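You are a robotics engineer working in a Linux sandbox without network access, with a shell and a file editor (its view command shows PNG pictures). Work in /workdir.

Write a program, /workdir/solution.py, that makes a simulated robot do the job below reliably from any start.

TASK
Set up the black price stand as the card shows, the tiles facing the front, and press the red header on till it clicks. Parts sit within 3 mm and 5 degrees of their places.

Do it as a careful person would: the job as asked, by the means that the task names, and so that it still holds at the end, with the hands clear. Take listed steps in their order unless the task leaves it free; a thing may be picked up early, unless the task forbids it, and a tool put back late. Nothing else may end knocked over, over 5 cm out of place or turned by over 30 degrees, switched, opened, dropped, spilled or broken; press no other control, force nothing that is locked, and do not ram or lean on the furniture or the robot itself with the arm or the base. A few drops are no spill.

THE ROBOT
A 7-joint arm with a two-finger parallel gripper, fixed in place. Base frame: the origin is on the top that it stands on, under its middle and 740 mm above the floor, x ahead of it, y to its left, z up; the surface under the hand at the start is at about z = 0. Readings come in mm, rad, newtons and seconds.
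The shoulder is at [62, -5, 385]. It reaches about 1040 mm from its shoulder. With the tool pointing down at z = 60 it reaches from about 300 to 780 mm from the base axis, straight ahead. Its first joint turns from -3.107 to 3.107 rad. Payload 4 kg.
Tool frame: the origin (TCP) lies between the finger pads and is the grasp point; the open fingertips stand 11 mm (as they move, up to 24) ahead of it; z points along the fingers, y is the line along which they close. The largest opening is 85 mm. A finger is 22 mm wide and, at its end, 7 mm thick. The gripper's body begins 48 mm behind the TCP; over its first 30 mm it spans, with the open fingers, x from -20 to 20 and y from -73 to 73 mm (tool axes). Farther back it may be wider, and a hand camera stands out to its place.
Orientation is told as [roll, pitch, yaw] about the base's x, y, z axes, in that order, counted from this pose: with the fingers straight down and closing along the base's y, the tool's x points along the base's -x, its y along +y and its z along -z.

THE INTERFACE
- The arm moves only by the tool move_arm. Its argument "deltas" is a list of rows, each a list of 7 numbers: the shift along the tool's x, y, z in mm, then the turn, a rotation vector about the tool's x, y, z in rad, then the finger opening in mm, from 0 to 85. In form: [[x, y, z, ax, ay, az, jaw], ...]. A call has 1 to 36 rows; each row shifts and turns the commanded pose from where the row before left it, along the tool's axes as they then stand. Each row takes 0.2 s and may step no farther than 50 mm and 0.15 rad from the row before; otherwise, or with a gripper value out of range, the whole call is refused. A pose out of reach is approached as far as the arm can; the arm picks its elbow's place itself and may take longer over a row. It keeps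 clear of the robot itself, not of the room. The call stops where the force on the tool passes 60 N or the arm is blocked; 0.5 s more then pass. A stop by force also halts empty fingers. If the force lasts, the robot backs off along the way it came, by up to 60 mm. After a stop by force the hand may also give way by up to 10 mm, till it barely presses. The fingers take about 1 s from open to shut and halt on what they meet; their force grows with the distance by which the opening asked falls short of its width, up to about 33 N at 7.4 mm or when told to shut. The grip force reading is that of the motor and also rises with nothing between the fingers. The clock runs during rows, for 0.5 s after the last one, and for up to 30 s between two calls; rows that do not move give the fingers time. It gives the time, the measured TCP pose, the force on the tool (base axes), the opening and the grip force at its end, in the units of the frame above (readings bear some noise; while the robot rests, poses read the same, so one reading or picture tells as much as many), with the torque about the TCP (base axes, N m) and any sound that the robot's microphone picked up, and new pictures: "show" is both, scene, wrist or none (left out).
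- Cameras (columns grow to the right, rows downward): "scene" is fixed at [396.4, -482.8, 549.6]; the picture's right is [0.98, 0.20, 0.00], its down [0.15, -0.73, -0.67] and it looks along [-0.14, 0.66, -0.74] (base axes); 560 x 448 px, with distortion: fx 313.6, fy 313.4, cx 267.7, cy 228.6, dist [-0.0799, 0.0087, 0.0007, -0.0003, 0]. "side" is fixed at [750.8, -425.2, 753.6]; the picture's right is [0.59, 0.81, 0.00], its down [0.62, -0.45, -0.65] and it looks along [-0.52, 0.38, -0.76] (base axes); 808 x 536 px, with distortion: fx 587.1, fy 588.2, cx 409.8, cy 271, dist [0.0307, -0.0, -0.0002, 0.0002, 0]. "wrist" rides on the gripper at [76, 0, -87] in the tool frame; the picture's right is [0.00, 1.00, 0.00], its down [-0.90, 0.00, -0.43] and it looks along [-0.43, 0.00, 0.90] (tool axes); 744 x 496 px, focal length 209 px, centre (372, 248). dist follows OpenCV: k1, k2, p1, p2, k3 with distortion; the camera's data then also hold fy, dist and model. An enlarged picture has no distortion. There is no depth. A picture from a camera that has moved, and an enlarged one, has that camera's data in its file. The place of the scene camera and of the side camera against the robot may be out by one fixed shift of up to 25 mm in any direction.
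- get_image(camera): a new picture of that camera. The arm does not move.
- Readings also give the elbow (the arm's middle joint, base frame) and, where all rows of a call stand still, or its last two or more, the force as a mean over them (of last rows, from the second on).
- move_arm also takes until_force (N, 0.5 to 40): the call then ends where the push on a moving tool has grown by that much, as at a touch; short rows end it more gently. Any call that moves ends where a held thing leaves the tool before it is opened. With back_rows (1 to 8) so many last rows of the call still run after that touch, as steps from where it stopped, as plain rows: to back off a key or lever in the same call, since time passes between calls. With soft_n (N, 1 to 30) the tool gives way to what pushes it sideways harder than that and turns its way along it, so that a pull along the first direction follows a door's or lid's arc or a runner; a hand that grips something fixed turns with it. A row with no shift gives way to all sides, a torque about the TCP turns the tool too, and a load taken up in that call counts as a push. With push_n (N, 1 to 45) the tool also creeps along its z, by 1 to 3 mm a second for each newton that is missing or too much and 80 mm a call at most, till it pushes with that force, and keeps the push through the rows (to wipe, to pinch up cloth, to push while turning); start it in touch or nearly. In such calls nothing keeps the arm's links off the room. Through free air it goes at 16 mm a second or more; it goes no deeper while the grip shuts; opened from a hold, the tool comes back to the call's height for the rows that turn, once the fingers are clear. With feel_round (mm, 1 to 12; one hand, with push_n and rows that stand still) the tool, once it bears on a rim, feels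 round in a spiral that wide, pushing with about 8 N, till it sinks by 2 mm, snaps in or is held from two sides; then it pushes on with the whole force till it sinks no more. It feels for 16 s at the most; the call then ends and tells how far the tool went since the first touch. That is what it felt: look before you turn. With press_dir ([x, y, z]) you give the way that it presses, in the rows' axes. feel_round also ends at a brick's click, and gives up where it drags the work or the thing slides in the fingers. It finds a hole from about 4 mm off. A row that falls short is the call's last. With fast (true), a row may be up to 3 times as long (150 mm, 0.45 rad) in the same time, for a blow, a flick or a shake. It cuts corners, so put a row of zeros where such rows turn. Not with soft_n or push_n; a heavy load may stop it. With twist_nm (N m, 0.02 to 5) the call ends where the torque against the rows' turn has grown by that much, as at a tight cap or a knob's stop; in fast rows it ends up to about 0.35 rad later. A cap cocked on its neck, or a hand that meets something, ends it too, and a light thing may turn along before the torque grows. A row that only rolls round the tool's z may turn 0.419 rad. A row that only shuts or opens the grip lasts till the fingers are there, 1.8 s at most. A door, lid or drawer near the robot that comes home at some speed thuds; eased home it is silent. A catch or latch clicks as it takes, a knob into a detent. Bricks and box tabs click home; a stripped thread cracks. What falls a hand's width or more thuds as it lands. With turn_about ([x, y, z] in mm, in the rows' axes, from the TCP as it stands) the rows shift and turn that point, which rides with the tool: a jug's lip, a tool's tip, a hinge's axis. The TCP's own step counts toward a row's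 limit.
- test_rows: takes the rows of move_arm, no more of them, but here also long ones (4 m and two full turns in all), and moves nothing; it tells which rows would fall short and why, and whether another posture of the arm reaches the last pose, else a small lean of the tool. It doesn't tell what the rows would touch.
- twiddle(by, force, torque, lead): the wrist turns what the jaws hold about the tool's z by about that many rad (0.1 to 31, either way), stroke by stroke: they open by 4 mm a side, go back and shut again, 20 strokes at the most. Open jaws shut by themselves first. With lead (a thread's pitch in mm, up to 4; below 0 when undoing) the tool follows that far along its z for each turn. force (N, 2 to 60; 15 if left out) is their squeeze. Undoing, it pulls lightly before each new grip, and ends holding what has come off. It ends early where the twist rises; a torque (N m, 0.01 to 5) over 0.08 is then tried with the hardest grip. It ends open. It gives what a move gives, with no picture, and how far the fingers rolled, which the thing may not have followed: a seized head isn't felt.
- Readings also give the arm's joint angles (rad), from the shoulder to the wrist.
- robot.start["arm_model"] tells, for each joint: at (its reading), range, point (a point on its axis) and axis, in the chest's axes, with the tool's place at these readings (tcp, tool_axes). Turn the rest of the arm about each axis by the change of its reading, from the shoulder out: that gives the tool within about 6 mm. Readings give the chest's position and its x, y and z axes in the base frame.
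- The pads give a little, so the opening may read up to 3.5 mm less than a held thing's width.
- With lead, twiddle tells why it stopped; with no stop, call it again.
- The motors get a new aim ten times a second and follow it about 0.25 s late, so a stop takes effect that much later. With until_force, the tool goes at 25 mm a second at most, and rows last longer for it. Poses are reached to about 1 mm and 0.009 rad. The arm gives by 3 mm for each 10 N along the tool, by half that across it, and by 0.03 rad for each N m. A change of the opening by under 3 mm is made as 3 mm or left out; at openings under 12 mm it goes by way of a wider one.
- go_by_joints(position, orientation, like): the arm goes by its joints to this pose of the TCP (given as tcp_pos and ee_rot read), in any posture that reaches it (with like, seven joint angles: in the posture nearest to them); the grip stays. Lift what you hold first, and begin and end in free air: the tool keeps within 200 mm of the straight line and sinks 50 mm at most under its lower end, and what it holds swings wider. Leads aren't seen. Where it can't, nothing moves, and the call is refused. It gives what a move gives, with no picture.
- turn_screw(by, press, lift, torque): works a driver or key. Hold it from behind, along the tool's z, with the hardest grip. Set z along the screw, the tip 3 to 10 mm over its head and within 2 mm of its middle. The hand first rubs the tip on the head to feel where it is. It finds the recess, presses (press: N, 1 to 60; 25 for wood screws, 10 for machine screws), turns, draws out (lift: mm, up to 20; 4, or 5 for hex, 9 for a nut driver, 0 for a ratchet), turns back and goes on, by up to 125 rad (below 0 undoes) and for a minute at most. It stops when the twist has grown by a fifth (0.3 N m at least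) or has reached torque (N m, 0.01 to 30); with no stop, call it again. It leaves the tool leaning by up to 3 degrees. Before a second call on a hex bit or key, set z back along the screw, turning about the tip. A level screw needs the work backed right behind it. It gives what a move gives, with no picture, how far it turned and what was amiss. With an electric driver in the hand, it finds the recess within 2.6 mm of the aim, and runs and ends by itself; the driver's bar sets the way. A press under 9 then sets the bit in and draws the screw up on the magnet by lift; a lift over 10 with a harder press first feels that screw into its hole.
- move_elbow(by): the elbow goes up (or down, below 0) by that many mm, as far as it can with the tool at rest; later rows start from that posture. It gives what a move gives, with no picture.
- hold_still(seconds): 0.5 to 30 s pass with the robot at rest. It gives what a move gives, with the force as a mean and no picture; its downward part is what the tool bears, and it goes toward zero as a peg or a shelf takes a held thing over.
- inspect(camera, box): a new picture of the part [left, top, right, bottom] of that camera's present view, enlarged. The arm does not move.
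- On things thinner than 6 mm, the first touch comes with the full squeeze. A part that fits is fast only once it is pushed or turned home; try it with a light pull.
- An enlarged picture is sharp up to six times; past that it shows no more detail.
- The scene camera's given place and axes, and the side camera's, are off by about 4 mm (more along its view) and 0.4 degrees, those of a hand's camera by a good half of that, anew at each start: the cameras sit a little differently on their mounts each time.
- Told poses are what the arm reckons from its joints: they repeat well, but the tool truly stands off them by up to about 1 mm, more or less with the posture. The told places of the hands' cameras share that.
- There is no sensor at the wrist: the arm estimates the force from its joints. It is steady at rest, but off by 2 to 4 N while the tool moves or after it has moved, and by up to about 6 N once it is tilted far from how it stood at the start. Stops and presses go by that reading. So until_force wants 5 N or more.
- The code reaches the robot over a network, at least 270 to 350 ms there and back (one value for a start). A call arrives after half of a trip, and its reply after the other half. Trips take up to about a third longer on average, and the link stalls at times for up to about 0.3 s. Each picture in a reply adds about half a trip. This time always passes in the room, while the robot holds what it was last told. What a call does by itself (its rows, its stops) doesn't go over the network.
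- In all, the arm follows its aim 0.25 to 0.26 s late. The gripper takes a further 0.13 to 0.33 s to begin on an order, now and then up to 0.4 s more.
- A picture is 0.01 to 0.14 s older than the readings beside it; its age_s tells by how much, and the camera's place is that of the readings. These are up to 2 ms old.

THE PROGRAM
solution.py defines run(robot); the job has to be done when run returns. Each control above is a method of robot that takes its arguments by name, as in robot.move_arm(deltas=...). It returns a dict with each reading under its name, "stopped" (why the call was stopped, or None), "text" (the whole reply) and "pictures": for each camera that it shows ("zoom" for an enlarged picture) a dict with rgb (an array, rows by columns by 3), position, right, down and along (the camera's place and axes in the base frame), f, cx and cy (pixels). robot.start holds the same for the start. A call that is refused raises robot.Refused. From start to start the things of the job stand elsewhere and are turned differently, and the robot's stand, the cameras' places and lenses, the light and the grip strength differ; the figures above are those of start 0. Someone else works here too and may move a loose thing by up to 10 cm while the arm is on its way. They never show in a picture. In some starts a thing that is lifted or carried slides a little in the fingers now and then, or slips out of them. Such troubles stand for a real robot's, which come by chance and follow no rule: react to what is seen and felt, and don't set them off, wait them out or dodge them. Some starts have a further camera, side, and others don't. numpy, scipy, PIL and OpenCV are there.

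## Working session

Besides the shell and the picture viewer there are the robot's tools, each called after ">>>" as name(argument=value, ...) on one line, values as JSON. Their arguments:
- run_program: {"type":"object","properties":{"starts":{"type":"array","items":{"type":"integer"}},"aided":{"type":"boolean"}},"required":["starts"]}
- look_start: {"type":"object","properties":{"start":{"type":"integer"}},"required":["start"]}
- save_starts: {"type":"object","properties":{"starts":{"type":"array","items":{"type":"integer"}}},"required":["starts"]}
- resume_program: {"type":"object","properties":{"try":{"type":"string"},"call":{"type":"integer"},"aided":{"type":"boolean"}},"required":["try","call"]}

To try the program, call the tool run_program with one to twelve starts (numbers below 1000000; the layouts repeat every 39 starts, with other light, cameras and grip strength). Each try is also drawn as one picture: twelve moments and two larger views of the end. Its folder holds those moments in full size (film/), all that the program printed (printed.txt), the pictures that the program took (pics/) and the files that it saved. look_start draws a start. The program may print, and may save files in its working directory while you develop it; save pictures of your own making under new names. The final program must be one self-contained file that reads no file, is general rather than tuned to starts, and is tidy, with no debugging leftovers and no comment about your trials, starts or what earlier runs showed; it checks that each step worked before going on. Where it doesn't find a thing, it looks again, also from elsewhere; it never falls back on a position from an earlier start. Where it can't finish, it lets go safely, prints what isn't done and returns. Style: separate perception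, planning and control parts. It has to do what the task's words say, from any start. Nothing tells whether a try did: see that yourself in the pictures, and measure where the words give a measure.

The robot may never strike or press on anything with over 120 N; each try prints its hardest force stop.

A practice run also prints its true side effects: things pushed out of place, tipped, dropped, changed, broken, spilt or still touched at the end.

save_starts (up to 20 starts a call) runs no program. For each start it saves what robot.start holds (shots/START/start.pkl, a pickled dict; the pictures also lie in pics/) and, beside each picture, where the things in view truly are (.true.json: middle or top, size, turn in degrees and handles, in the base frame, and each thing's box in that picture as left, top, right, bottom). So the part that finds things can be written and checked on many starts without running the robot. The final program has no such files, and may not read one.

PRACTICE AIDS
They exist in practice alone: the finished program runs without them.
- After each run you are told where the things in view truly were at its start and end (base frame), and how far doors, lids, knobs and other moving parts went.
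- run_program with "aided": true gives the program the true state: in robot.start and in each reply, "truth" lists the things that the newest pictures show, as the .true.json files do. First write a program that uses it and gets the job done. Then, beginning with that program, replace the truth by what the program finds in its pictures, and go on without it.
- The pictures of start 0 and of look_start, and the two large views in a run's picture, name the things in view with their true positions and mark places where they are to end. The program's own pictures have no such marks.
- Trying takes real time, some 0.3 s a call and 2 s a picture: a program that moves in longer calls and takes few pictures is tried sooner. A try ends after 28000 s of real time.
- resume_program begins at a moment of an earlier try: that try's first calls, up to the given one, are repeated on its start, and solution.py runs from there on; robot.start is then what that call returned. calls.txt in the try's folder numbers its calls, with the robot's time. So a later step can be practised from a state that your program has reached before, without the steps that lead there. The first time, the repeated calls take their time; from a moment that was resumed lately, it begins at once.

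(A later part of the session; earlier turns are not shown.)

```bash
cd /workdir && cat src/4_control.py src/5_job.py
```

```text
# ======================================================================================
# Control
# ======================================================================================

class Arm:
    """The robot's calls, and what they last told."""

    def __init__(self, robot):
        self.robot, self.jaw, self.has_clicked = robot, 85.0, False
        self.note(robot.start)
        self.aim = self.pose
        self.lens = Lens(robot.start["pictures"]["wrist"], self.pose)

    def note(self, reply):
        turn = Rotation.from_euler("xyz", reply["ee_rot"]).as_rotvec()
        self.pose = frame(reply["tcp_pos"], turn) @ POINTING_DOWN
        self.joints = np.array(reply["joint angles"])
        self.opening, self.stopped = reply["gripper_width"], reply["stopped"]
        self.has_clicked |= any(word in str(reply.get("heard")) for word in ("snap", "click"))

    def call(self, name, **arguments):
        try:
            return getattr(self.robot, name)(**arguments)
        except self.robot.Refused as refusal:
            raise Refusal(f"{name} was refused: {refusal}") from None

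    def go(self, posture, pose):
        """Goes by the joints to a posture, whose tool pose is `pose`."""
        angles = Rotation.from_matrix((pose @ POINTING_DOWN)[:3, :3]).as_euler("xyz")
        self.note(self.call("go_by_joints", position=pose[:3, 3].tolist(), orientation=angles.tolist(),
                            like=posture.tolist()))
        self.aim = self.pose if self.stopped else pose
        if apart(self.pose, pose)[0] > 8:
            raise Trouble(f"the arm stopped on its way: {self.stopped}")

    def move(self, target, step=20.0, **options):
        """Moves the tool on a straight line, in rows of about `step` mm."""
        way = inverse(self.aim) @ target
        turn = Rotation.from_matrix(way[:3, :3]).as_rotvec()
        needed = max(np.linalg.norm(way[:3, 3]) / step, np.linalg.norm(turn) / 0.05)
        count = int(np.clip(np.ceil(needed), 1, 36))
        rows = [[*Rotation.from_rotvec(-turn * k / count).apply(way[:3, 3] / count), *turn / count, self.jaw]
                for k in range(count)]
        self.note(self.call("move_arm", deltas=np.array(rows).tolist(), **options))
        self.aim = self.pose if self.stopped else target

    def feel_down(self, force):
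        """Feels round on a rim till what is held sinks in."""
        self.note(self.call("move_arm", deltas=[[0, 0, 0, 0, 0, 0, self.jaw]] * 4, push_n=force, feel_round=4,
                            press_dir=(-self.aim[2, :3]).tolist()))
        self.aim = self.pose

    def drag(self, shift, force):
        """Moves by a level shift, pressing down all the way."""
        self.move(frame(shift) @ self.aim, 4.0, push_n=force, press_dir=(-self.aim[2, :3]).tolist())
        self.aim = self.pose

    def set_jaw(self, opening):
        self.jaw = float(opening)
        self.note(self.call("move_arm", deltas=[[0, 0, 0, 0, 0, 0, self.jaw]]))

    def look(self, hand, points=None):
        """A view of the wrist camera: the whole, or enlarged on the given points."""
        if points is None:
            picture = self.call("get_image", camera="wrist")["pictures"]["wrist"]
        else:
            pixels = np.clip(self.lens.pixels(carry(inverse(self.pose), points)), 0, self.lens.size)
            low, high = pixels.min(0), pixels.max(0)
            half = np.minimum(np.maximum((high - low) / 2 + 8, self.lens.size / 12), self.lens.size / 2)
            middle = np.clip((low + high) / 2, half, self.lens.size - half)
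            box = [int(edge) for edge in (*middle - half, *middle + half)]
            picture = self.call("inspect", camera="wrist", box=box)["pictures"]["zoom"]
        view = View(picture, self.lens, hand)
        self.pose = view.tool
        return view


# ======================================================================================
# The job
# ======================================================================================

def between_pads(found, planned):
    """The grip as found, once the pads have squared the thing up and brought it to their middle."""
    slip = inverse(planned) @ found
    return planned @ frame(slip[:3, 3] * (1, 0, 1), Rotation.from_matrix(slip[:3, :3]).as_rotvec() * Y)


class Job:
    """The steps of the job. Each is checked, and tried again if it did not work."""

    ATTEMPTS = 12
    TOUCH = 10.0
    SEATED_BELOW = {TILE: 9.0, HEADER: 5.0}  # What touches higher up is on a slot's rim or on the pegs.

    def __init__(self, robot):
        self.arm = Arm(robot)
        self.scene = Scene(self.arm.lens)
        self.planner = Planner(robot.start, self.arm.lens)
        camera = robot.start["pictures"]["scene"]
        aim = camera["position"] - camera["along"] * camera["position"][2] / camera["along"][2]
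        self.azimuth = np.arctan2(*(aim - SHOULDER)[1::-1])
        self.held = self.grip = self.width = None
        self.seats, self.attempt = {}, 0

    # ---- Getting about and looking ---------------------------------------------------

    def hand(self):
        """The hand and what it holds, in the tool's frame."""
        boxes = hand_boxes(self.arm.opening)
        return boxes + self.held.shape.solids.at(inverse(self.grip)) if self.held else boxes

    def hop(self, posture):
        """Goes straight by the joints; in halves where the robot refuses the whole."""
        try:
            self.arm.go(posture, self.planner.kinematics.poses(posture)[0])
        except Refusal:
            if np.abs(posture - self.arm.joints).max() < 0.3:
                raise
            self.hop((self.arm.joints + posture) / 2)
            self.hop(posture)

    def travel(self, posture):
        """Goes to a posture by a way that keeps clear of the known things."""
        obstacles = self.planner.obstacles(self.scene.things)
        if not self.scene.card.is_found:
            obstacles += TABLE.at(frame(300 * Z))
        try:
            for hop in self.planner.route(self.arm.joints, posture, self.hand() + HAND_CAMERA, obstacles):
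                self.hop(hop)
                self.check_hold()
        except Trouble:
            self.check_hold()
            self.planner.failed_poses.append(self.planner.kinematics.poses(posture)[0])
            raise

    def creep(self, target, tolerance=3.0):
        """Moves on a straight line that should be free."""
        self.arm.move(target, until_force=self.TOUCH + 5 * bool(self.held))
        self.check_hold()
        if apart(self.arm.pose, target)[0] > tolerance:
            self.planner.failed_poses.append(target)
            raise Trouble(f"the hand fell short: {self.arm.stopped}")

    def rise(self, height):
        """Draws the hand out till it is that high: a load straight up, empty fingers along themselves."""
        way = Z if self.held else -self.arm.pose[:3, 2]
        if (missing := height - self.arm.pose[2, 3]) > 5:
            out = frame(min(missing, 60) * way) @ self.arm.pose
            self.arm.move(out, until_force=20)
            self.arm.move(raised(self.arm.aim, min(height - out[2, 3], missing)), 30, until_force=20)

    def go_to_see(self, side, points):
        """Takes the camera to where it sees the points from about that side."""
        for tries_left in (2, 1, 0):
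            try:
                return self.travel(
                    self.planner.viewpoint(points, side, self.arm.joints, self.hand(), self.scene.things))
            except Trouble:
                if not tries_left or self.has_lost_hold():
                    raise

    def look(self, points=None):
        return self.arm.look(self.hand(), points)

    # ---- Finding things --------------------------------------------------------------

    def study(self, thing):
        """Looks at a thing from one side after another till it is read. False if it isn't there."""
        turns = (0, 0.5, -0.5) if thing.shape is CARD else (0, np.pi, 0.4, 0.4 + np.pi, -1.2, np.pi - 1.2)
        front = np.cross(thing.pose[:3, int(abs(thing.pose[2, 0]) > 0.7)], Z)
        views = []
        for turn in turns:
            side = heading(np.arctan2(front[1], front[0]) + turn + 0.3 * np.sin(2 * self.attempt))
            self.go_to_see(side * (0.9 if len(views) < 2 else 1.4), self.scene.outline(thing))
            views.append(self.look(self.scene.outline(thing)))
            if len(views) > 1 or thing.shape is CARD:
                if not self.scene.settle(thing, views):
                    return False
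                self.scene.read(thing, views)
                if thing.is_read:
                    return True
        return thing.shape not in (CARD, STAND)

    def find(self, thing, candidates):
        """Tries the likeliest poses for a thing. True if it is at one of them."""
        last = thing.pose
        for pose in candidates[:3]:
            self.scene.put(thing, pose)
            thing.is_found, thing.is_read = True, False
            if not self.seats:
                self.scene.forget_signs(thing)
            try:
                if self.study(thing):
                    return True
            except Trouble as trouble:
                self.recover(trouble)
        self.scene.put(thing, last)
        thing.is_found = False
        return False

    def survey(self):
        """Looks all round from high up, and finds and reads the card and the things on the table."""
        if not self.scene.card.is_found:
            self.arm.move(raised(self.arm.pose, max(400 - self.arm.pose[2, 3], 0)), 30)
        views, aside = [], (0, 0.6, -0.6, 1.2, -1.2)[self.attempt % 5]
        for posture in self.planner.overview(self.azimuth + aside, self.arm.joints):
            self.travel(posture)
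            views.append(self.look())
        search = Search(views, self.arm.pose[:3, 3], 600, 6, ROBOT_BASE)
        for thing in self.scene.missing:
            if thing.shape is CARD or self.scene.card.is_found:
                self.find(thing, self.scene.standing_candidates(thing, search))
        if self.scene.missing:
            raise Trouble(f"the {self.scene.missing[0].name} was not found")

    def find_again(self, thing):
        """Searches from three sides round the place where a thing was last, then farther afield."""
        half = 130 if thing.shape is TILE else 230
        grid = half * np.array(list(itertools.product((-1, -0.4, 0, 0.4, 1), (-1, -0.4, 0, 0.4, 1), [0])))
        place = thing.place * (1, 1, 0)
        for middles in ([place], [place + 190 * heading(k * np.pi / 3) for k in range(6)]):
            patches = [middle + grid for middle in middles]
            views = []
            for k in range(3):
                self.go_to_see(0.5 * heading(self.azimuth + 2.1 * k + self.attempt), np.concatenate(patches))
                views.append([self.look(patch) for patch in patches])
            for middle, its_views in zip(middles, zip(*views)):
                if self.find(thing, self.scene.candidates_near(thing, middle, half, its_views)):
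                    return
        raise Trouble(f"the {thing.name} was not found again")

    def confirm(self, *things):
        """Measures things once more from where the hand is, and gives the view."""
        view = self.look(self.scene.outline(things[0]))
        for thing in things:
            if not self.scene.confirm(thing, view):
                thing.lose()
                raise Trouble(f"the {thing.name} is not where it was")
        return view

    # ---- Picking and placing ---------------------------------------------------------

    def has_lost_hold(self):
        return self.held is not None and self.arm.opening < self.width - 5

    def check_hold(self):
        if self.has_lost_hold():
            raise Trouble(f"the {self.held.name} slipped out of the fingers") from None

    def pick(self, thing, move):
        """Takes a thing in the move's grip and lifts it."""
        self.arm.set_jaw(min(move.width + JAW_MARGIN, 85))
        self.travel(move.before_pick)
        for distance in (30, 0):
            self.confirm(*filter(None, (thing.carrier, thing)))
            self.creep(thing.pose @ move.grip @ frame(-distance * Z))
        self.arm.set_jaw(0)
        thing.lose()
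        if abs(self.arm.opening - move.width) > 4:
            raise Trouble(f"the fingers did not shut on the {thing.name}")
        self.held, self.width = thing, move.width
        self.grip = between_pads(inverse(thing.pose) @ self.arm.pose, move.grip)
        self.creep(raised(self.arm.aim, lift_for(thing.shape, thing.pose)))

    def measure_grip(self):
        """Looks how the held thing now sits in the fingers."""
        thing = self.held
        thing.pose = self.arm.pose @ inverse(self.grip)
        view = self.arm.look(hand_boxes(self.arm.opening), thing.boxes.grown(15).corners())
        self.grip = inverse(self.scene.in_hand(thing, view)) @ view.tool

    def height_over(self, goal):
        self.check_hold()
        return (self.arm.pose @ inverse(self.grip) - goal)[2, 3]

    def place(self, goals):
        """Puts the held thing at one of the goals, or else on the table."""
        thing, stand = self.held, self.scene.stand
        self.measure_grip()
        move = self.planner.next_move(thing, goals, self.scene.things, Grips.only(self.grip, self.width))
        self.travel(move.before_place)
        self.measure_grip()
        carrier = stand if lowest(thing.shape, move.goal) > 5 else None
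        goal, seat = move.goal, inverse(stand.pose) @ move.goal
        for height in (22, 20):
            if carrier:
                self.confirm(carrier)
                goal = carrier.pose @ seat
            self.creep(raised(goal, height) @ self.grip)
        self.arm.move(raised(goal, -13) @ self.grip, 1.5, until_force=self.TOUCH)
        highest = self.SEATED_BELOW[thing.shape] if carrier else np.inf
        if self.height_over(goal) > highest:
            self.arm.feel_down(self.TOUCH)
        if not -11.5 < self.height_over(goal) < highest:
            raise Trouble(f"the {thing.name} did not come to rest in its place")
        thing.pose, thing.carrier = goal, carrier
        self.release()
        self.confirm(*filter(None, (carrier, thing)))

    def release(self):
        self.arm.set_jaw(min(self.width + JAW_MARGIN, 85))
        self.held.is_found, self.held = True, None
        self.creep(self.arm.aim @ BACK_OFF, tolerance=10.0)

    def poise(self, thing, shift=0 * Z):
        """Brings the shut fingertips close over a thing, and gives the pose at which they would touch it."""
        self.arm.set_jaw(0)
        self.travel(self.planner.pressing(thing, self.scene.others(thing), shift))
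        self.confirm(*filter(None, (thing.carrier, thing)))
        touching = raised(self.arm.aim, -HOVER)
        self.creep(raised(touching, 12))
        return touching

    def draw_out(self, thing):
        """Slides a thing that the fingers can't get round into the open, with their tips on its top."""
        try:
            shift = self.planner.way_out(thing, self.scene.others(thing))
            self.arm.move(raised(self.poise(thing, shift), -10), 1.5, until_force=self.TOUCH)
        finally:
            thing.lose()
        if not self.arm.stopped:
            raise Trouble(f"the fingertips did not meet the {thing.name}")
        self.arm.drag(shift, self.TOUCH)
        thing.pose = frame(shift) @ thing.pose
        self.rise(150)

    def recover(self, trouble):
        """After a trouble: gets the hand into free air, and looks which things have left their places."""
        print(f"Trying again, as {trouble}.")
        if self.has_lost_hold():
            self.held.pose, self.held = self.arm.pose @ inverse(self.grip), None
        if self.held is None and self.arm.jaw == 0:
            self.arm.set_jaw(np.clip(self.arm.opening + 10, 30, 85))
        self.rise(150 + 15 * self.attempt)
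        view = self.look()
        for thing in self.scene.things:
            if thing.shape is not CARD and not thing.carrier and self.scene.has_gone(thing, view):
                thing.is_found = False

    def lost_things(self):
        """The things that the survey had found and whose places are no longer known."""
        return [thing for thing in self.scene.missing if self.seats and thing is not self.held]

    def persist(self, step, *arguments):
        """Repeats a step till it tells that it is done, finding lost things again on the way."""
        reason = "a step kept failing"
        for self.attempt in range(self.ATTEMPTS):
            try:
                while lost := self.lost_things():
                    self.find_again(lost[0])
                if step(*arguments):
                    return
            except Trouble as trouble:
                reason = str(trouble)
                self.recover(trouble)
        raise Trouble(reason)

    # ---- The steps -------------------------------------------------------------------

    def plan(self):
        """Reads the card and the tiles, and chooses the tile for each slot."""
        scene = self.scene
        self.survey()
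        self.seats = self.planner.assignment(scene.tiles, scene.card.glyphs, scene.stand, scene.things) or {}
        if not self.seats:
            for thing in (scene.card, *scene.holders):
                thing.is_found = False
            raise Trouble("not every sign of the card was found on a tile")
        return True

    def seat_of(self, thing):
        """The seat on the stand in which a thing sits the right way round, or None."""
        for seat in self.seats.get(thing, ()):
            distance, angle = apart(thing.pose, self.scene.stand.pose @ seat)
            if thing.is_found and thing.is_read and distance < 3 and angle < 0.07:
                return seat
        return None

    def is_seated(self, thing):
        return self.seat_of(thing) is not None

    def deliver(self, thing):
        """Takes a thing one move nearer to its seat on the stand. It goes to the open table first if
        it can't be read where it lies, or if it keeps failing in the grip in which it is held."""
        stand = self.scene.stand
        take_afresh = self.held is not None and self.attempt % 2 == 0
        goals = [stand.pose @ seat for seat in self.seats[thing] if thing.is_read and not take_afresh]
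        if self.held is None and not self.is_seated(thing):
            try:
                move = self.planner.next_move(thing, goals, self.scene.others(thing))
            except Trouble:
                self.draw_out(thing)
            else:
                self.pick(thing, move)
        if self.held:
            self.place(goals)
            thing.is_found = thing.is_read or self.study(thing)
        if self.is_seated(thing):
            thing.pose, thing.carrier = stand.pose @ self.seat_of(thing), stand
        return self.is_seated(thing)

    def proofread(self, *parts):
        """Looks at the stand from the front. True if these parts sit right and all tiles show their signs."""
        stand = self.scene.stand
        self.go_to_see(-stand.pose[:3, 1], self.scene.outline(stand))
        view = self.confirm(stand, *parts)
        for tile in self.seats:
            if tile.shape is TILE:
                self.scene.read(tile, [view])
        return all(map(self.is_seated, self.seats))

    def press(self):
        """Presses on the middle of the header with the shut fingers and listens for the click."""
        header = self.scene.header
        if self.deliver(header) and not self.arm.has_clicked:
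            touching = self.poise(header)
            for force in (30, 40):
                if not self.arm.has_clicked:
                    self.arm.move(raised(touching, -25), 1.5, until_force=force)
                    self.arm.move(raised(touching, 7))
            self.arm.move(raised(touching, HOVER))
            if not self.arm.has_clicked:
                header.lose()
                raise Trouble("the header did not click")
        return self.is_seated(header)

    def work(self):
        """The whole job: reading, the tiles, the header and a last look."""
        self.persist(self.plan)
        for _ in range(3):
            for tile in self.seats:
                self.persist(self.deliver, tile)
            try:
                if self.proofread(*self.seats):
                    break
            except Trouble as trouble:
                self.recover(trouble)
        else:
            raise Trouble("the tiles would not stay as the card shows them")
        self.seats[self.scene.header] = [HEADER_SEAT, HEADER_SEAT @ HALF_TURN]
        self.arm.has_clicked = False
        self.persist(self.press)
        self.arm.set_jaw(85)
        self.persist(self.proofread, self.scene.header)

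    def withdraw(self):
        """Sets down what is still held, on a free spot or else right below, and takes the hand clear."""
        with suppress(Trouble):
            if self.held and not self.has_lost_hold():
                self.place([])
        with suppress(Trouble):
            if self.held and not self.has_lost_hold():
                self.arm.move(raised(self.arm.pose, -self.arm.pose[2, 3]), until_force=self.TOUCH)
                self.release()
        with suppress(Trouble):
            self.rise(180)

    def undone(self):
        tiles = sum(self.is_seated(thing) for thing in self.seats if thing.shape is TILE)
        is_on = self.is_seated(self.scene.header) and self.arm.has_clicked
        return (f"{len(SLOTS) - tiles} of the tiles still to be set, "
                f"the header {'is' if is_on else 'not'} pressed on")


def run(robot):
    job = Job(robot)
    try:
        job.work()
        print("The price stand is set up as the card shows, and the header has clicked on.")
    except Exception as trouble:
        job.withdraw()
        print(f"Stopped, as {trouble}: {job.undone()}.")
```

```bash
cd /workdir && cat src/3_planning.py
```

```text
# ======================================================================================
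# Planning
# ======================================================================================

JAW_MARGIN = 16.0
BACK_OFF = frame(-75 * Z)
CARRY_HEIGHT, HOVER = 105.0, 37.0
REGRIP_COST, DEAD_END_COST = 6.0, 60.0
SAME_SIGN = 0.76


def lift_for(shape, pose):
    """How far a thing is lifted from this pose so that it clears the low things on the table."""
    return max(CARRY_HEIGHT - lowest(shape, pose), 35.0)


class Kinematics:
    """The arm's postures, worked out for many poses at a time."""

    SWIVELS = (0.0, 0.7, -0.7)
    WRIST = 310.0

    def __init__(self, start):
        model = start["arm_model"]
        chest = frame_of_axes(start["chest position"], *start["chest axes"])
        self.zero = np.array(model["at"])
        self.low, self.high = np.array(model["range"]).T
        self.points = carry(chest, np.array(model["point"]))[..., None]
        self.axes = unit(np.array(model["axis"]) @ chest[:3, :3].T)
        self.tool = chest @ frame_of_axes(model["tcp"], *model["tool_axes"])
        self.tool[:3, :3] = Rotation.from_matrix(self.tool[:3, :3]).as_matrix()

    def forward(self, joints):
        """The tool's poses, its Jacobians (shifts count in wrist lengths) and the joints' places."""
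        turns = (joints - self.zero)[..., None] * self.axes
        turns = Rotation.from_rotvec(turns.reshape(-1, 3)).as_matrix().reshape(-1, 7, 3, 3)
        links = np.tile(np.eye(4), (len(joints), 7, 1, 1))
        links[..., :3, :3], links[..., :3, 3:] = turns, self.points - turns @ self.points
        links = np.stack(list(itertools.accumulate(links.swapaxes(0, 1), np.matmul)), axis=1)
        tools = links[:, -1] @ self.tool
        axes = (links[..., :3, :3] @ self.axes[..., None])[..., 0]
        points = (links[..., :3, :3] @ self.points + links[..., :3, 3:])[..., 0]
        shifts = np.cross(axes, tools[:, None, :3, 3] - points) / self.WRIST
        return tools, np.concatenate([shifts, axes], axis=2).swapaxes(1, 2), points

    def poses(self, joints):
        return self.forward(np.atleast_2d(joints))[0]

    def solve(self, poses, joints, rounds=12, keep_swivel=False):
        """Postures near the given ones, and whether they reach the poses."""
        for _ in range(rounds):
            tools, slopes, _ = self.forward(joints)
            turns = Rotation.from_matrix(poses[:, :3, :3] @ tools[:, :3, :3].swapaxes(1, 2))
            miss = np.hstack([(poses - tools)[:, :3, 3] / self.WRIST, turns.as_rotvec()])
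            slopes[:, :, 2] *= not keep_swivel
            damped = slopes @ slopes.swapaxes(1, 2) + 1e-3 * np.eye(6)
            step = (slopes.swapaxes(1, 2) @ np.linalg.solve(damped, miss[..., None]))[..., 0]
            step /= np.maximum(np.abs(step).max(1, keepdims=True) / 0.6, 1)
            joints = np.clip(joints + step, self.low + 0.04, self.high - 0.04)
        return joints, np.linalg.norm(miss, axis=1) < 3e-3

    def seeds(self, poses, swivels):
        """Rough elbow-up postures."""
        wrists = poses[:, :3, 3] - self.WRIST * poses[:, :3, 2] - SHOULDER
        joints = np.tile([0.0, 0.6, 0.0, 1.6, 0.0, 0.9, 0.0], (len(poses), 1))
        joints[:, 0], joints[:, 2] = np.arctan2(wrists[:, 1], wrists[:, 0]) + 0.7 * swivels, swivels
        left = self.poses(joints)[:, :3, :3].swapaxes(1, 2) @ poses[:, :3, :3]
        roll = joints[:, 6] - np.arctan2(left[:, 1, 0] - left[:, 0, 1], left[:, 0, 0] + left[:, 1, 1])
        joints[:, 6] = (roll + np.pi) % (2 * np.pi) - np.pi
        return joints

    def strain(self, joints):
        """How near a posture is to the joints' limits, to a stretched arm or to the robot's mast."""
        room = np.minimum(joints - self.low, self.high - joints)
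        places = self.forward(joints)[2][:, 2:, :2]
        off_mast = np.linalg.norm(np.linspace(places[:, :-1], places[:, 1:], 4) - MAST, axis=-1).min((0, 2))
        return (2 * ramp(room, 0.35, 0.04).sum(1) + 3 * ramp(joints[:, 3], 0.8, 0.3)
                + 8 * ramp(off_mast, 175, 100))

    def chains(self, steps):
        """For poses (steps, rows, 4, 4) to be passed in turn: each row's cost and its postures."""
        count = steps.shape[1]
        steps = np.tile(steps, (1, len(self.SWIVELS), 1, 1))
        swivels = np.repeat(self.SWIVELS, count)
        joints = self.solve(steps[0], self.seeds(steps[0], swivels), keep_swivel=True)[0]
        costs, chain = np.abs(swivels), []
        for poses in steps:
            before = joints
            joints, reached = self.solve(poses, joints, 6)
            smooth = np.abs(joints - before).max(1) < 0.9
            costs = costs + np.where(reached & smooth, self.strain(joints) / len(steps), np.inf)
            chain.append(joints)
        best = costs.reshape(-1, count).argmin(0) * count + np.arange(count)
        return costs[best], np.array(chain)[:, best]


@dataclass
class Grips:
    """Ways to hold a box-shaped thing between the pads, as tool poses in the thing's frame.
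    Grips of one kind differ only in where the pads lie on it."""
    poses: np.ndarray
    widths: np.ndarray
    kinds: np.ndarray
    costs: np.ndarray

    @classmethod
    def only(cls, pose, width):
        return cls(pose[None], np.array([width]), np.zeros(1, int), np.zeros(1))

    def subset(self, rows):
        return Grips(self.poses[rows], self.widths[rows], self.kinds[rows], self.costs[rows])

    @classmethod
    def of(cls, shape, lens):
        """All grips of a shape. Those cost less that hold it well and leave it in the camera's sight."""
        half, corners = shape.solids.halves[0], shape.solids.corners()
        pad = np.array(list(itertools.product(np.arange(-10, 11, 4), [0], np.arange(-37, 0, 3))))
        found = []
        kinds = itertools.product(np.flatnonzero(half < 32), np.radians(np.arange(0, 360, 15)), (1, -1))
        for kind, (axis, angle, side) in enumerate(kinds):
            width, y = 2 * half[axis], side * np.eye(3)[axis]
            z = np.roll([0, np.cos(angle), np.sin(angle)], axis)
            tip = fingertip(width)
            spots = [{0.0, *np.clip([room, -room], -30, 30), *np.clip([room, -room], -85, 85)}
                     for room in np.maximum(half - 15, 0) * (1 - np.abs(y))]
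            for anchor, depth in itertools.product(itertools.product(*spots), (13, 8, 3, -2)):
                pose = frame_of_axes(anchor + (depth - tip) * z, np.cross(y, z), y, z)
                area = 12 * (np.abs(carry(pose, pad + tip * Z)) < half).all(1).sum()
                lever = np.linalg.norm(anchor)
                if area >= 120:
                    cost = 3 * ramp(area, 560, 120) + lever / 100 + 4 * ramp(lever, 35, 85) + width / 30
                    found.append((pose, width, kind, cost))
        grips = cls(*map(np.array, zip(*found)))
        for width in set(grips.widths):
            rows = grips.widths == width
            back = inverse(grips.poses[rows])
            in_tool = corners @ back[:, :3, :3].swapaxes(1, 2) + back[:, None, :3, 3]
            grips.costs[rows] += 2 * (lens.shows(in_tool, hand_boxes(width), 35).sum(1) < 2)
        eyes = (grips.poses @ lens.mount)[:, :3, 3]
        grips.costs += 4 * ramp(np.linalg.norm(np.maximum(np.abs(eyes) - half, 0), axis=1), 65, 35)
        return grips


@dataclass
class Move:
    """One pick and place: the grip, where the thing is to go, and the postures over both ends."""
    grip: np.ndarray
    width: float
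    goal: np.ndarray
    before_pick: np.ndarray
    before_place: np.ndarray


class Planner:
    """Works out routes, viewpoints and moves. It does not move the arm."""

    def __init__(self, start, lens):
        self.kinematics, self.lens = Kinematics(start), lens
        self.grips = {shape: Grips.of(shape, lens) for shape in (TILE, HEADER)}
        self.failed_poses = []

    @staticmethod
    def obstacles(things):
        return sum((thing.boxes.grown(8 * (thing.shape is CARD)) for thing in things),
                   TABLE.at(frame(-Z)) + ROBOT_BASE.grown(3))

    @staticmethod
    def gaps(tools, carried, obstacles):
        return obstacles.clearance(tools[:, None] @ carried.frames, carried.halves)

    def chains(self, steps):
        """As the kinematics' chains, with a cost for poses like those at which the arm has failed."""
        costs, postures = self.kinematics.chains(steps)
        for pose in self.failed_poses:
            near = np.linalg.norm(steps[..., :3, 3] - pose[:3, 3], axis=-1) < 60
            alike = np.linalg.norm(steps[..., :3, :3] - pose[:3, :3], axis=(-1, -2)) < 0.45
            costs = costs + 4 * (near & alike).any(0)
        return costs, postures

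    # ---- Routes ----------------------------------------------------------------------

    def hops(self, start, end):
        """Postures from start to end, so close that the tool stays near each straight line."""
        places = self.kinematics.poses(np.linspace(start, end, 9))[:, :3, 3]
        bulge = np.linalg.norm(places - np.linspace(places[0], places[-1], 9), axis=1).max()
        if bulge < 120 and places[:, 2].min() > places[::8, 2].min() - 25:
            return [end]
        middle = (start + end) / 2
        return self.hops(start, middle) + self.hops(middle, end)

    def route(self, start, end, carried, obstacles):
        """The postures by which the hand, with what it carries, gets from start to end."""
        ends = np.array([start, end])
        tools = self.kinematics.poses(ends)
        end_gaps, ways = self.gaps(tools, carried, obstacles), [[start, end]]
        for height, back in itertools.product((180, 230, 300, 380, 460, 540), (0, 100)):
            away = tools @ frame(-back * Z)
            away[:, 2, 3] = np.maximum(away[:, 2, 3], height)
            one, two = self.kinematics.solve(away, ends)[0]
            ways += [[start, one, end], [start, two, end], [start, one, two, end]]
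        best, most_room = None, -12.0
        for way in ways:
            path = self.kinematics.poses(np.concatenate(
                [np.linspace(a, b, 8 + int(16 * np.abs(a - b).max())) for a, b in zip(way, way[1:])]))
            gone = np.linalg.norm(path[:, None, :3, 3] - tools[:, :3, 3], axis=2)
            gaps = self.gaps(path, carried, obstacles)
            room = (gaps - np.minimum((end_gaps - 3 + 0.1 * gone).min(1), 25)).min()
            if room > most_room and gaps.min() > min(end_gaps.min() - 1, 8):
                best, most_room = way, room
            if most_room > 0:
                break
        if best is None:
            raise Trouble("no free way for the arm")
        return [hop for a, b in zip(best, best[1:]) if np.abs(a - b).max() > 0.01 for hop in self.hops(a, b)]

    # ---- Viewpoints ------------------------------------------------------------------

    def overview(self, azimuth, joints):
        """Postures high over the table from which the camera looks all round."""
        azimuth = np.clip(azimuth, -2.2, 1.2)
        spot = SHOULDER[:2] + 380 * np.array([np.cos(azimuth), np.sin(azimuth)])
        yaws = azimuth + np.pi + np.array([-2.1, 0, 2.1])
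        poses = np.array([level(*spot, yaw, 420) @ POINTING_DOWN for yaw in yaws])
        postures = self.kinematics.chains(poses[None])[1][0]
        return min(postures, postures[::-1], key=lambda order: abs(order[0, 6] - joints[6]))

    def viewpoint(self, points, side, joints, hand, things):
        """A posture from which the camera sees the points well, from about the direction `side` + up."""
        middle = points.mean(0)
        poses = []
        for bearing, reach, height, (askew, lean) in itertools.product(
                np.arctan2(side[1], side[0]) + np.radians([0, 25, -25, 50, -50, 90, -90]), (100, 170, 240),
                (190, 260, 340), ((0, 0), (0.7, 0), (-0.7, 0), (1.4, 0), (-1.4, 0), (0, 0.4))):
            pose = level(0, 0, bearing + askew + np.pi, height) @ POINTING_DOWN @ frame(turn=-lean * Y)
            eye = middle[:2] + reach * np.array([np.cos(bearing), np.sin(bearing)])
            pose[:2, 3] = eye - (pose @ self.lens.mount)[:2, 3]
            poses.append(pose)
        poses = np.array(poses)
        poses = poses[self.gaps(poses, hand + HAND_CAMERA, self.obstacles(things)) > 35]
        if len(poses) == 0:
            raise Trouble("no place to look from")
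        eyes, back = (poses @ self.lens.mount)[:, :3, 3], inverse(poses)
        blockers = ROBOT_BASE + boxes_of(thing for thing in things if thing.shape is CARD)
        seen = self.lens.shows(points @ back[:, :3, :3].swapaxes(1, 2) + back[:, None, :3, 3], hand.grown(4))
        seen &= ~blockers.hide(points, eyes[:, None])
        wanted = unit(side + Z)
        costs, (postures,) = self.chains(poses[None])
        costs += 3 * ramp(self.gaps(poses, hand + HAND_CAMERA, ROBOT_BASE.grown(60)), 30, 0)
        costs += (8 * (1 - seen.mean(1)) + 8 * (1 - unit(eyes - middle) @ wanted)
                  + np.linalg.norm(eyes - middle, axis=1) / 250 + 0.1 * np.abs(postures - joints).max(1))
        if not np.isfinite(costs.min()):
            raise Trouble("no place to look from")
        return postures[costs.argmin()]

    # ---- Picking and placing ---------------------------------------------------------

    @staticmethod
    def stations(shape, pose, grips):
        """The tool backed off from the grip, at the grip, and lifted with the thing."""
        tools = pose @ grips
        return np.array([tools @ BACK_OFF, tools, raised(tools, lift_for(shape, pose))])

    def crowding(self, shape, pose, grips, width, obstacles):
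        """How tight it is for the hand at the thing, open and shut, on its way in and on its way up."""
        hand = hand_boxes(width + JAW_MARGIN) + HAND_CAMERA
        backed, tools, lifted = self.stations(shape, pose, grips)
        gaps = self.gaps(tools, hand, shape.solids.at(pose))
        hand += pad_boxes(width) + pad_boxes(width).at(HALF_TURN)
        gaps = np.minimum(gaps, self.gaps(tools, hand, obstacles))
        for end, share in itertools.product((backed, lifted), (0.25, 0.55, 1.0)):
            free = gaps > 2.5
            if free.any():
                on_the_way = (tools + share * (end - tools))[free]
                gaps[free] = np.minimum(gaps[free], self.gaps(on_the_way, hand, obstacles))
        return np.where(gaps > 2.5, 3 * ramp(gaps, 8, 2.5), np.inf)

    def suitability(self, shape, pose, grips, obstacles):
        """What each grip costs with the thing at this pose: by its lean, by want of room and by the
        arm's strain."""
        tools = pose @ grips.poses
        lean = np.arccos(np.clip(-tools[:, 2, 2], -1, 1))
        low_camera = ramp(tools[:, 2, :3] @ self.lens.mount[:3, 3], 75, 25)
        costs = np.where(lean < 1.1, lean + 3 * lean ** 3 + low_camera, np.inf)
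        for width in set(grips.widths[np.isfinite(costs)]):
            rows = np.isfinite(costs) & (grips.widths == width)
            costs[rows] += self.crowding(shape, pose, grips.poses[rows], width, obstacles)
        rows = np.argsort(costs + grips.costs)[:np.isfinite(costs).sum()]
        if len(rows):
            _, best_of_kind, kinds = np.unique(grips.kinds[rows], return_index=True, return_inverse=True)
            costs[rows] += self.chains(self.stations(shape, pose, grips.poses[rows[best_of_kind]]))[0][kinds]
        return costs

    @staticmethod
    def free_spots(things, count=3):
        """Roomy spots of the table, between the robot and the things that stand on it."""
        outline = np.concatenate([boxes_of(things).corners()[:, :2], [(150, -100), (150, 100)]])
        hull = cv2.convexHull(outline.astype(np.float32))
        spots = np.array([(x, y, 0) for x in range(-200, 800, 30) for y in range(-700, 700, 30)
                          if cv2.pointPolygonTest(hull, (x, y), True) > 20])
        post = Boxes.spanning((0, 0, 0, 0, 0, 250))
        room = (boxes_of(things) + ROBOT_BASE).clearance(
            np.array([frame(spot) for spot in spots])[:, None] @ post.frames, post.halves, 140.0)
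        reach = np.linalg.norm((spots - SHOULDER)[:, :2], axis=1)
        costs = np.where(room > 35, np.abs(reach - 440) / 3 + np.abs(spots[:, 1]) / 20 - room, np.inf)
        chosen = []
        while len(chosen) < count and np.isfinite(costs.min()):
            chosen.append(spots[costs.argmin()])
            costs[np.linalg.norm(spots - chosen[-1], axis=1) < 100] = np.inf
        return chosen

    def destinations(self, shape, goals, others):
        """Ever more poses at which to put a thing down: the goals, then rests at one spot of the table after
        another. With them comes what it costs to get from each to a goal, in as many grips as that takes."""
        grips, obstacles = self.grips[shape], self.obstacles(others)
        poses, table = list(goals), []
        yield poses, np.zeros(len(poses))
        for spot in self.free_spots(others):
            rests = resting_poses(shape, spot)
            poses = poses + list(rests[self.gaps(rests, shape.solids, ROBOT_BASE + boxes_of(others)) > 20])
            table += [self.suitability(shape, pose, grips, obstacles) for pose in poses[len(table):]]
            is_goal = np.arange(len(poses)) < len(goals)
            putting, to_go = table * np.where(is_goal, 2, 1)[:, None], np.where(is_goal, 0, DEAD_END_COST)
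            for _ in range(3):
                onward = grips.costs + (putting + to_go[:, None]).min(0)
                to_go = np.minimum(to_go, REGRIP_COST + (table + onward).min(1))
            yield poses, to_go

    def next_move(self, thing, goals, others, held_in=None):
        """A move to one of the goals, or else to a rest on the table from which the thing can be taken in a
        better grip. `held_in` is the grip in which it is held already."""
        shape, obstacles = thing.shape, self.obstacles(others)
        grips = held_in or self.grips[shape]
        taking = 0.0 if held_in else grips.costs + self.suitability(shape, thing.pose, grips, obstacles)
        rows = np.flatnonzero(np.isfinite(taking + grips.costs))
        grips, taking, putting = grips.subset(rows), np.take(taking, rows), []
        limits = REGRIP_COST + 4, 26, 34, np.inf
        for good_enough, (poses, to_go) in zip(limits, self.destinations(shape, goals, others)):
            putting += [self.suitability(shape, pose, grips, obstacles) * (2 if k < len(goals) else 1)
                        for k, pose in enumerate(poses) if k >= len(putting)]
            totals = taking + np.reshape(putting, (len(poses), len(rows))) + to_go[:, None]
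            if totals.min(initial=np.inf) < good_enough:
                break
        for choice in np.argsort(totals, axis=None)[:min(np.isfinite(totals).sum(), 30)]:
            goal, row = poses[choice // len(rows)], choice % len(rows)
            ends = (goal,) if held_in else (thing.pose, goal)
            stations = np.hstack([self.stations(shape, end, grips.poses[[row]]) for end in ends])
            strains, postures = self.chains(stations)
            if np.isfinite(strains).all():
                return Move(grips.poses[row], grips.widths[row], goal, postures[0, 0], postures[2, -1])
        raise Trouble(f"no way to {'set down' if held_in else 'take hold of'} the {thing.name}")

    def assignment(self, tiles, signs, stand, things):
        """For each sign a tile that shows it, as {tile: [its slot]}, the nearest to the robot first.
        None if a sign is on no tile."""
        grips, costs = self.grips[TILE], np.full((len(signs), len(tiles)), np.inf)
        for (i, sign), (j, tile) in itertools.product(enumerate(signs), enumerate(tiles)):
            alike = likeness(sign, tile.glyphs) if tile.glyphs else 0
            if alike > SAME_SIGN:
                obstacles = self.obstacles(thing for thing in things if thing is not tile)
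                moves = grips.costs + sum(self.suitability(TILE, pose, grips, obstacles)
                                          for pose in (tile.pose, stand.pose @ SLOTS[i]))
                costs[i, j] = min(moves.min(), 20) + 20 * (1 - alike)
        choices = min(itertools.permutations(range(len(tiles)), len(signs)),
                      key=lambda choice: costs[range(len(signs)), choice].sum())
        if not np.isfinite(costs[range(len(signs)), choices].sum()):
            return None
        chosen = [(tiles[choice], [slot]) for choice, slot in zip(choices, SLOTS)]
        return dict(sorted(chosen, key=lambda entry: np.linalg.norm((entry[0].place - SHOULDER)[:2])))

    # ---- Pressing and sliding --------------------------------------------------------

    def pressing(self, thing, others, shift):
        """A posture with the shut fingertips over the middle of a thing, from which they can press on it
        and draw it along by `shift`."""
        leans = [0 * X] + [angle * axis for angle in (0.25, 0.5, 0.8) for axis in (X, -X, Y, -Y)]
        choices = list(itertools.product(leans, np.arange(4) * np.pi / 2))
        poses = np.array([top_of(thing) @ frame(HOVER * Z, lean) @ frame(turn=yaw * Z) @ POINTING_DOWN
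                          @ frame(-fingertip(0) * Z) for lean, yaw in choices])
        steps = np.array([poses] + [frame(share * shift - HOVER * Z) @ poses for share in (0, 0.5, 1)])
        costs, postures = self.chains(steps)
        costs += [6 * np.linalg.norm(lean) + abs(np.sin(yaw)) for lean, yaw in choices]
        hand, obstacles = hand_boxes(0) + HAND_CAMERA, self.obstacles(others)
        gaps = np.min([self.gaps(tools, hand, obstacles) for tools in steps], axis=0)
        costs += np.where(gaps > 3, 4 * ramp(gaps, 12, 3), np.inf)
        if not np.isfinite(costs.min()):
            raise Trouble(f"no way to press on the {thing.name}")
        return postures[0, costs.argmin()]

    def way_out(self, thing, others):
        """A free, level shift that takes a hemmed-in thing to where there is room round it."""
        shifts = np.array([length * heading(k * np.pi / 8) for length in (30, 55, 80) for k in range(16)])
        obstacles = ROBOT_BASE + boxes_of(others)
        rooms = np.array([self.gaps(np.array([frame(share * shift) @ thing.pose for shift in shifts]),
                                    thing.shape.solids, obstacles) for share in np.linspace(0, 1, 9)])
        reach = np.linalg.norm((thing.place + shifts - SHOULDER)[:, :2], axis=1)
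        costs = np.linalg.norm(shifts, axis=1) / 8 + np.abs(reach - 440) / 5 - rooms[-1]
        costs[rooms.min(0) < np.clip(rooms[0] - 1, -5, 3)] = np.inf
        if not np.isfinite(costs.min()):
            raise Trouble(f"no way to take hold of the {thing.name}")
        return shifts[costs.argmin()]


def resting_poses(shape, spot):
    """A box-shaped thing on each face but its top, at eight yaws."""
    tips = [np.eye(4)] + [frame(turn=np.pi / 2 * axis) for axis in (Y, -Y, X, -X)]
    yaws = np.arange(8) * np.pi / 4
    return np.array([level(*spot[:2], yaw, -lowest(shape, tip)) @ tip for tip in tips for yaw in yaws])
```

```bash
cd /workdir && cat dev/recorder.py dev/x_drop.py dev/ev.py; cat runs/041_start215/printed.txt | head -40; wc -l runs/041_start215/trace.txt
```

```text
# ---------------- dev only: tracing ----------------
import pickle as _pickle, time as _time, traceback as _tb
np.set_printoptions(precision=2, suppress=True, linewidth=200)
_LOG = open("trace.txt", "w") if __name__ != "solution" else None
_REC = dict(events=[]); _TRUTH = {}; _N = [0]
def _say(*a):
    if _LOG: print(f"[{_N[0]:3d}]", *a, file=_LOG, flush=True)
def _p(pose):
    return "(%.1f %.1f %.1f y%.1f t%.1f)" % (*pose[:3, 3], np.degrees(np.arctan2(pose[1, 0], pose[0, 0])), np.degrees(np.arccos(np.clip(pose[2, 2], -1, 1))))
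def _near(pose, shape):
    best = None
    c = carry(pose, np.array([0, 0, {STAND: 42, HOLDER: 9}.get(shape, 0)], float))
    key = {STAND: "stand", HOLDER: "holder", HEADER: "header", CARD: "card"}.get(shape, " tile")
    for t in _TRUTH.get("now") or []:
        if key in t["name"] and "centre" in t:
            d = c - t["centre"]
            if best is None or np.linalg.norm(d) < np.linalg.norm(best[0]): best = d, t
    if best is None: return ""
    d, t = best
    return "err[%.1f %.1f %.1f y%.1f tilt%s]" % (*(d @ level(0, 0, np.radians(t["yaw"]))[:3, :3]), (np.degrees(np.arctan2(pose[1, 0], pose[0, 0])) - t["yaw"] + 90) % 180 - 90, t.get("tilt"))
def _kind(shape):
    return {STAND: "stand", HOLDER: "holder", HEADER: "header", CARD: "card", TILE: "tile"}.get(shape, "?")
def _wrap(cls, name, after=None, before=None):
    raw = cls.__dict__[name]; f = getattr(cls, name)
    def g(*a, **k):
        if before: before(*a, **k)
        r = f(*a, **k)
        if after: after(r, *a, **k)
        return r
    setattr(cls, name, staticmethod(g) if isinstance(raw, staticmethod) else g)
_LAST = {}
_align = align
def align(fits, reaches, lens=None):
    _align(fits, reaches, lens); _LAST["fit"] = fits[-1]
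def _fit():
    f = _LAST["fit"]; return "m%.2f/%d tw%s" % (f.match, f.seen, np.r_[f.twist[:3], np.degrees(f.twist[3:])])
def _call_after(r, self, name, **k):
    _N[0] += 1
    if r.get("truth"): _TRUTH["now"] = r["truth"]
    if name in ("get_image", "inspect"): return
    _say("   ", name, {a: b for a, b in k.items() if a not in ("deltas", "like", "position", "orientation")}, np.array(r["tcp_pos"]), "F", np.array(r["force"]), "w", r["gripper_width"], "STOP " + str(r["stopped"]) if r["stopped"] else "", "HEARD " + str(r["heard"]) if r.get("heard") else "")
def _ev(kind, thing, views, **more):
    _REC["events"].append(dict(n=_N[0], kind=kind, shape=_kind(thing.shape), pose=thing.pose.copy(), truth=_TRUTH.get("now"), tools=[v.tool for v in views], **more))
_wrap(Arm, "call", _call_after)
def _aimed(r, a, *x, **k):
    t = x[1] if len(x) > 1 and np.ndim(x[1]) == 2 else x[0]
    _say("        off", (a.pose - t)[:3, 3], np.degrees(Rotation.from_matrix(a.pose[:3, :3] @ t[:3, :3].T).as_rotvec()))
_wrap(Arm, "go", _aimed); _wrap(Arm, "move", _aimed)
def _things(s, t): return [(_kind(o.shape), o.pose, o is t, o.carrier is t) for o in s.everything if o in s.things or o is t or o.carrier is t]
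def _hand(): j = _JOB[0]; return dict(lens=j.scene.lens.twist, opening=j.arm.opening, grip=j.grip, held=j.held and _kind(j.held.shape))
_wrap(Scene, "standing_candidates", lambda r, s, t, se: _say("candidates", t.name, " ".join(_p(p) for p in r[:4])))
def _tumbled(r, s, t, v, area):
    _say("tumbled", t.name, " ".join(_p(p) + _near(p, t.shape) for p in r[:3]))
    _ev("tumbled", t, v, ns=[x.n for x in v], area=(area.frames, area.halves), things=_things(s, t), found=r, **_hand())
_wrap(Scene, "tumbled_candidates", _tumbled)
_wrap(Arm, "look", lambda v, *a: setattr(v, "n", _N[0]))
_wrap(Scene, "settle", lambda r, s, t, v: _say("settle", t.name, r, _p(t.pose), _fit(), _near(t.pose, t.shape), "lens", s.lens.twist[:3], np.degrees(s.lens.twist[3:])),
      lambda s, t, v: _ev("settle", t, v, ns=[x.n for x in v], things=_things(s, t), **_hand()))
_wrap(Scene, "confirm", lambda r, s, t, v: _say("confirm", t.name, r, _p(t.pose), _fit(), _near(t.pose, t.shape)),
      lambda s, t, v: _ev("confirm", t, [v], things=_things(s, t), **_hand()))
_wrap(Scene, "has_gone", lambda r, s, t, v: r and _say("GONE", t.name, _fit()))
def _inhand(r, s, t, v):
    d = inverse(t.pose) @ r
    _say("in_hand", t.name, "moved", t.pose[:3, :3].T @ (r - t.pose)[:3, 3], "%.1f" % np.degrees(apart(t.pose, r)[1]), "wide:", _fit(), _near(r, t.shape))
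_wrap(Scene, "in_hand", _inhand, lambda s, t, v: _ev("in_hand", t, [v], things=_things(s, t), **{**_hand(), "held": None}))
_wrap(Scene, "read", lambda r, s, t, v: (t.carrier and t.carrier.shape is HOLDER) or _say("read", t.name, t.is_read, _p(t.pose)))
_wrap(Reader, "right_way_round", lambda r, s, t: t.shape is TILE and t.glyphs and _say("   evidence", np.array([s.evidence(t, t.pose @ frame(turn=np.pi * a)) for a in (0 * X, X, Y, Z)])))
_wrap(Planner, "next_move", lambda m, s, t, *a: _say("move" if len(a) < 3 else "  put", t.name, _p(t.pose), "->", _p(m.goal), "w%d" % m.width, "lean %.0f/%.0f" % tuple(np.degrees(np.arccos(np.clip(-(p @ m.grip)[2, 2], -1, 1))) for p in (t.pose, m.goal)), "grip", m.grip[:3, 3]))
_wrap(Planner, "assignment", lambda r, s, tiles, signs, *a: _say("likeness", [sorted((round(float(likeness(g, t.glyphs)), 2) if t.glyphs else 0 for t in tiles), reverse=True)[:3] for g in signs]))
_JOB = []
_wrap(Job, "__init__", lambda r, j, robot: _JOB.append(j))
_wrap(Job, "recover", None, lambda j, t: _say("RECOVER", t))
def _verdict():
    T = _TRUTH.get("now") or []
    st = [t for t in T if "stand" in t["name"]]
    if not st: return ""
    back, worst = inverse(level(*st[0]["centre"][:2], np.radians(st[0]["yaw"]))), []
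    for word, seat in zip(("currency", "two", "six", "two", "header"), SLOTS + [HEADER_SEAT]):
        es = [(np.linalg.norm(carry(back, np.array(t["centre"])) - seat[:3, 3]), abs((t["yaw"] - st[0]["yaw"] + (90 if word == "header" else 180)) % (180 if word == "header" else 360) - (90 if word == "header" else 180)), t.get("tilt", 0)) for t in T if word in t["name"]]
        worst.append(min(es) if es else (99, 99, 99))
    w = np.max(worst, axis=0)
    return ("GOOD" if w[0] < 3 and w[1] < 5 and w[2] < 5 else "BAD") + " %.1f mm %.0f deg" % (w[0], max(w[1:]))
_run = run
def run(robot):
    t = _time.process_time()
    try:
        _run(robot)
    finally:
        import resource; print("calls", _N[0], "cpu %.0f" % (_time.process_time() - t), "MB", resource.getrusage(0).ru_maxrss // 1024, _verdict())
        _pickle.dump(_REC, open("rec.pkl", "wb"))
_wrap(Planner, "way_out", lambda r, s, t, o: _say("WAY_OUT", t.name, _p(t.pose), r, _near(t.pose, t.shape)))

# dev only: lets things fall on purpose, to practise the recovery
_DROPPED = {}
_RNG = [None]
def _let_fall(job, target):
    arm = job.arm
    way = inverse(arm.aim) @ target
    turn = Rotation.from_matrix(way[:3, :3]).as_rotvec()
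    count = int(np.clip(np.ceil(max(np.linalg.norm(way[:3, 3]) / 25, np.linalg.norm(turn) / 0.14)), 1, 36))
    rows = [[*Rotation.from_rotvec(-turn * k / count).apply(way[:3, 3] / count), *turn / count, 0 if k < count - 2 else job.width + 10] for k in range(count)]
    arm.note(arm.call("move_arm", deltas=np.array(rows).tolist())); arm.aim = arm.pose
    arm.set_jaw(job.width + 12); arm.note(arm.call("hold_still", seconds=1.0))
    if job.phase == "lift": arm.move(raised(arm.aim, 40))
    arm.set_jaw(0); _say("LET FALL", job.phase, _p(arm.pose))
    job.check_hold()
_pick0, _creep0, _travel0 = Job.pick, Job.creep, Job.travel
def _pick(self, thing, move):
    rng = _RNG[0] = _RNG[0] or np.random.default_rng(int(abs(self.scene.stand.place[0]) + _SEED))
    self.phase = None
    if _DROPPED.get(thing, 0) < 1:
        _DROPPED[thing] = _DROPPED.get(thing, 0) + 1
        self.phase = rng.choice(["lift", "carry", "carry", "carry", "hover"])
    _pick0(self, thing, move)
def _creep(self, target, **k):
    if self.held and getattr(self, "phase", None) in ("lift", "hover") and (self.phase == "lift" or target[2, 3] < self.arm.aim[2, 3]):
        t = self.arm.aim.copy(); t[:3, 3] += _RNG[0].uniform(0.3, 1.0) * (target - t)[:3, 3] * (1 if self.phase == "lift" else 0.6) + _RNG[0].normal(0, 1.0, 3)
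        _let_fall(self, t)
    _creep0(self, target, **k)
def _travel(self, posture):
    if self.held and getattr(self, "phase", None) == "carry":
        u = _RNG[0].choice([_RNG[0].uniform(0.03, 0.25), _RNG[0].uniform(0, 1), _RNG[0].uniform(0.75, 0.97)])
        a, b = self.arm.aim, self.planner.kinematics.poses(posture)[0]
        t = a @ frame(turn=u * Rotation.from_matrix(a[:3, :3].T @ b[:3, :3]).as_rotvec()); t[:3, 3] = a[:3, 3] + u * (b - a)[:3, 3]
        _let_fall(self, t)
    _travel0(self, posture)
Job.pick, Job.creep, Job.travel = _pick, _creep, _travel
_SEED = 7
import sys,json,glob,pickle,time,os
sys.path.insert(0,'/workdir')
import numpy as np
from clean import *
import clean
np.set_printoptions(precision=2,suppress=True,linewidth=170)
SH=dict(stand=STAND,holder=HOLDER,header=HEADER,card=CARD,tile=TILE)
def load_pic(f):
    p={k:(np.array(v) if isinstance(v,list) else v) for k,v in json.load(open(f[:-4]+'.json')).items()}
    p['rgb']=cv2.imread(f)[...,::-1].copy(); return p
def pic_of(run,n):
    calls=[l.split() for l in open(run+'/calls.txt')]
    k=sum(1 for c in calls if int(c[0])<=n and c[3] in('get_image','inspect'))
    files=sorted((f for f in glob.glob(f'{run}/pics/*.png') if not os.path.basename(f).startswith('000')),key=lambda f:int(os.path.basename(f).split('_')[0]))
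    return load_pic(files[k-1])
def events(run): return pickle.load(open(run+'/rec.pkl','rb'))['events']
def view_of(run,e,load=True):
    p=pic_of(run,e['n']); lens=Lens(p,e['tools'][0]); lens.correct(e['lens'])
    w=load_pic(run+'/pics/000_wrist.png') if os.path.exists(run+'/pics/000_wrist.png') else None
    hand=hand_boxes(e['opening'])
    if load and e.get('held'): hand=hand+SH[e['held']].solids.at(inverse(e['grip']))
    return View(p,lens,hand)
def draw(img,view,shape,pose,col=(0,255,0),blockers=Boxes(),margin=2.0):
    f=Fit(shape,pose,ON_TABLE,blockers,[view],hand_margin=margin)
    for pc in f.visible_pieces(view):
        u=view.pixels(pc)-0.5
        cv2.line(img,tuple((u[0]*16).astype(int)),tuple((u[-1]*16).astype(int)),col,1,cv2.LINE_AA,4)
    return img
def bgr(view): return view.rgb[...,::-1].astype(np.uint8).copy()
def rundir(a): return a if '/' in a else sorted(glob.glob(f'/workdir/runs/*{a}'))[-1]
Trying again, as the tile slipped out of the fingers.
Trying again, as the tile slipped out of the fingers.
Trying again, as the tile slipped out of the fingers.
Trying again, as the tile is not where it was.
Trying again, as the tile slipped out of the fingers.
Trying again, as the header is not where it was.
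The price stand is set up as the card shows, and the header has clicked on.
calls 379 cpu 246 MB 461 BAD 1.1 mm 180 deg
639 runs/041_start215/trace.txt
```

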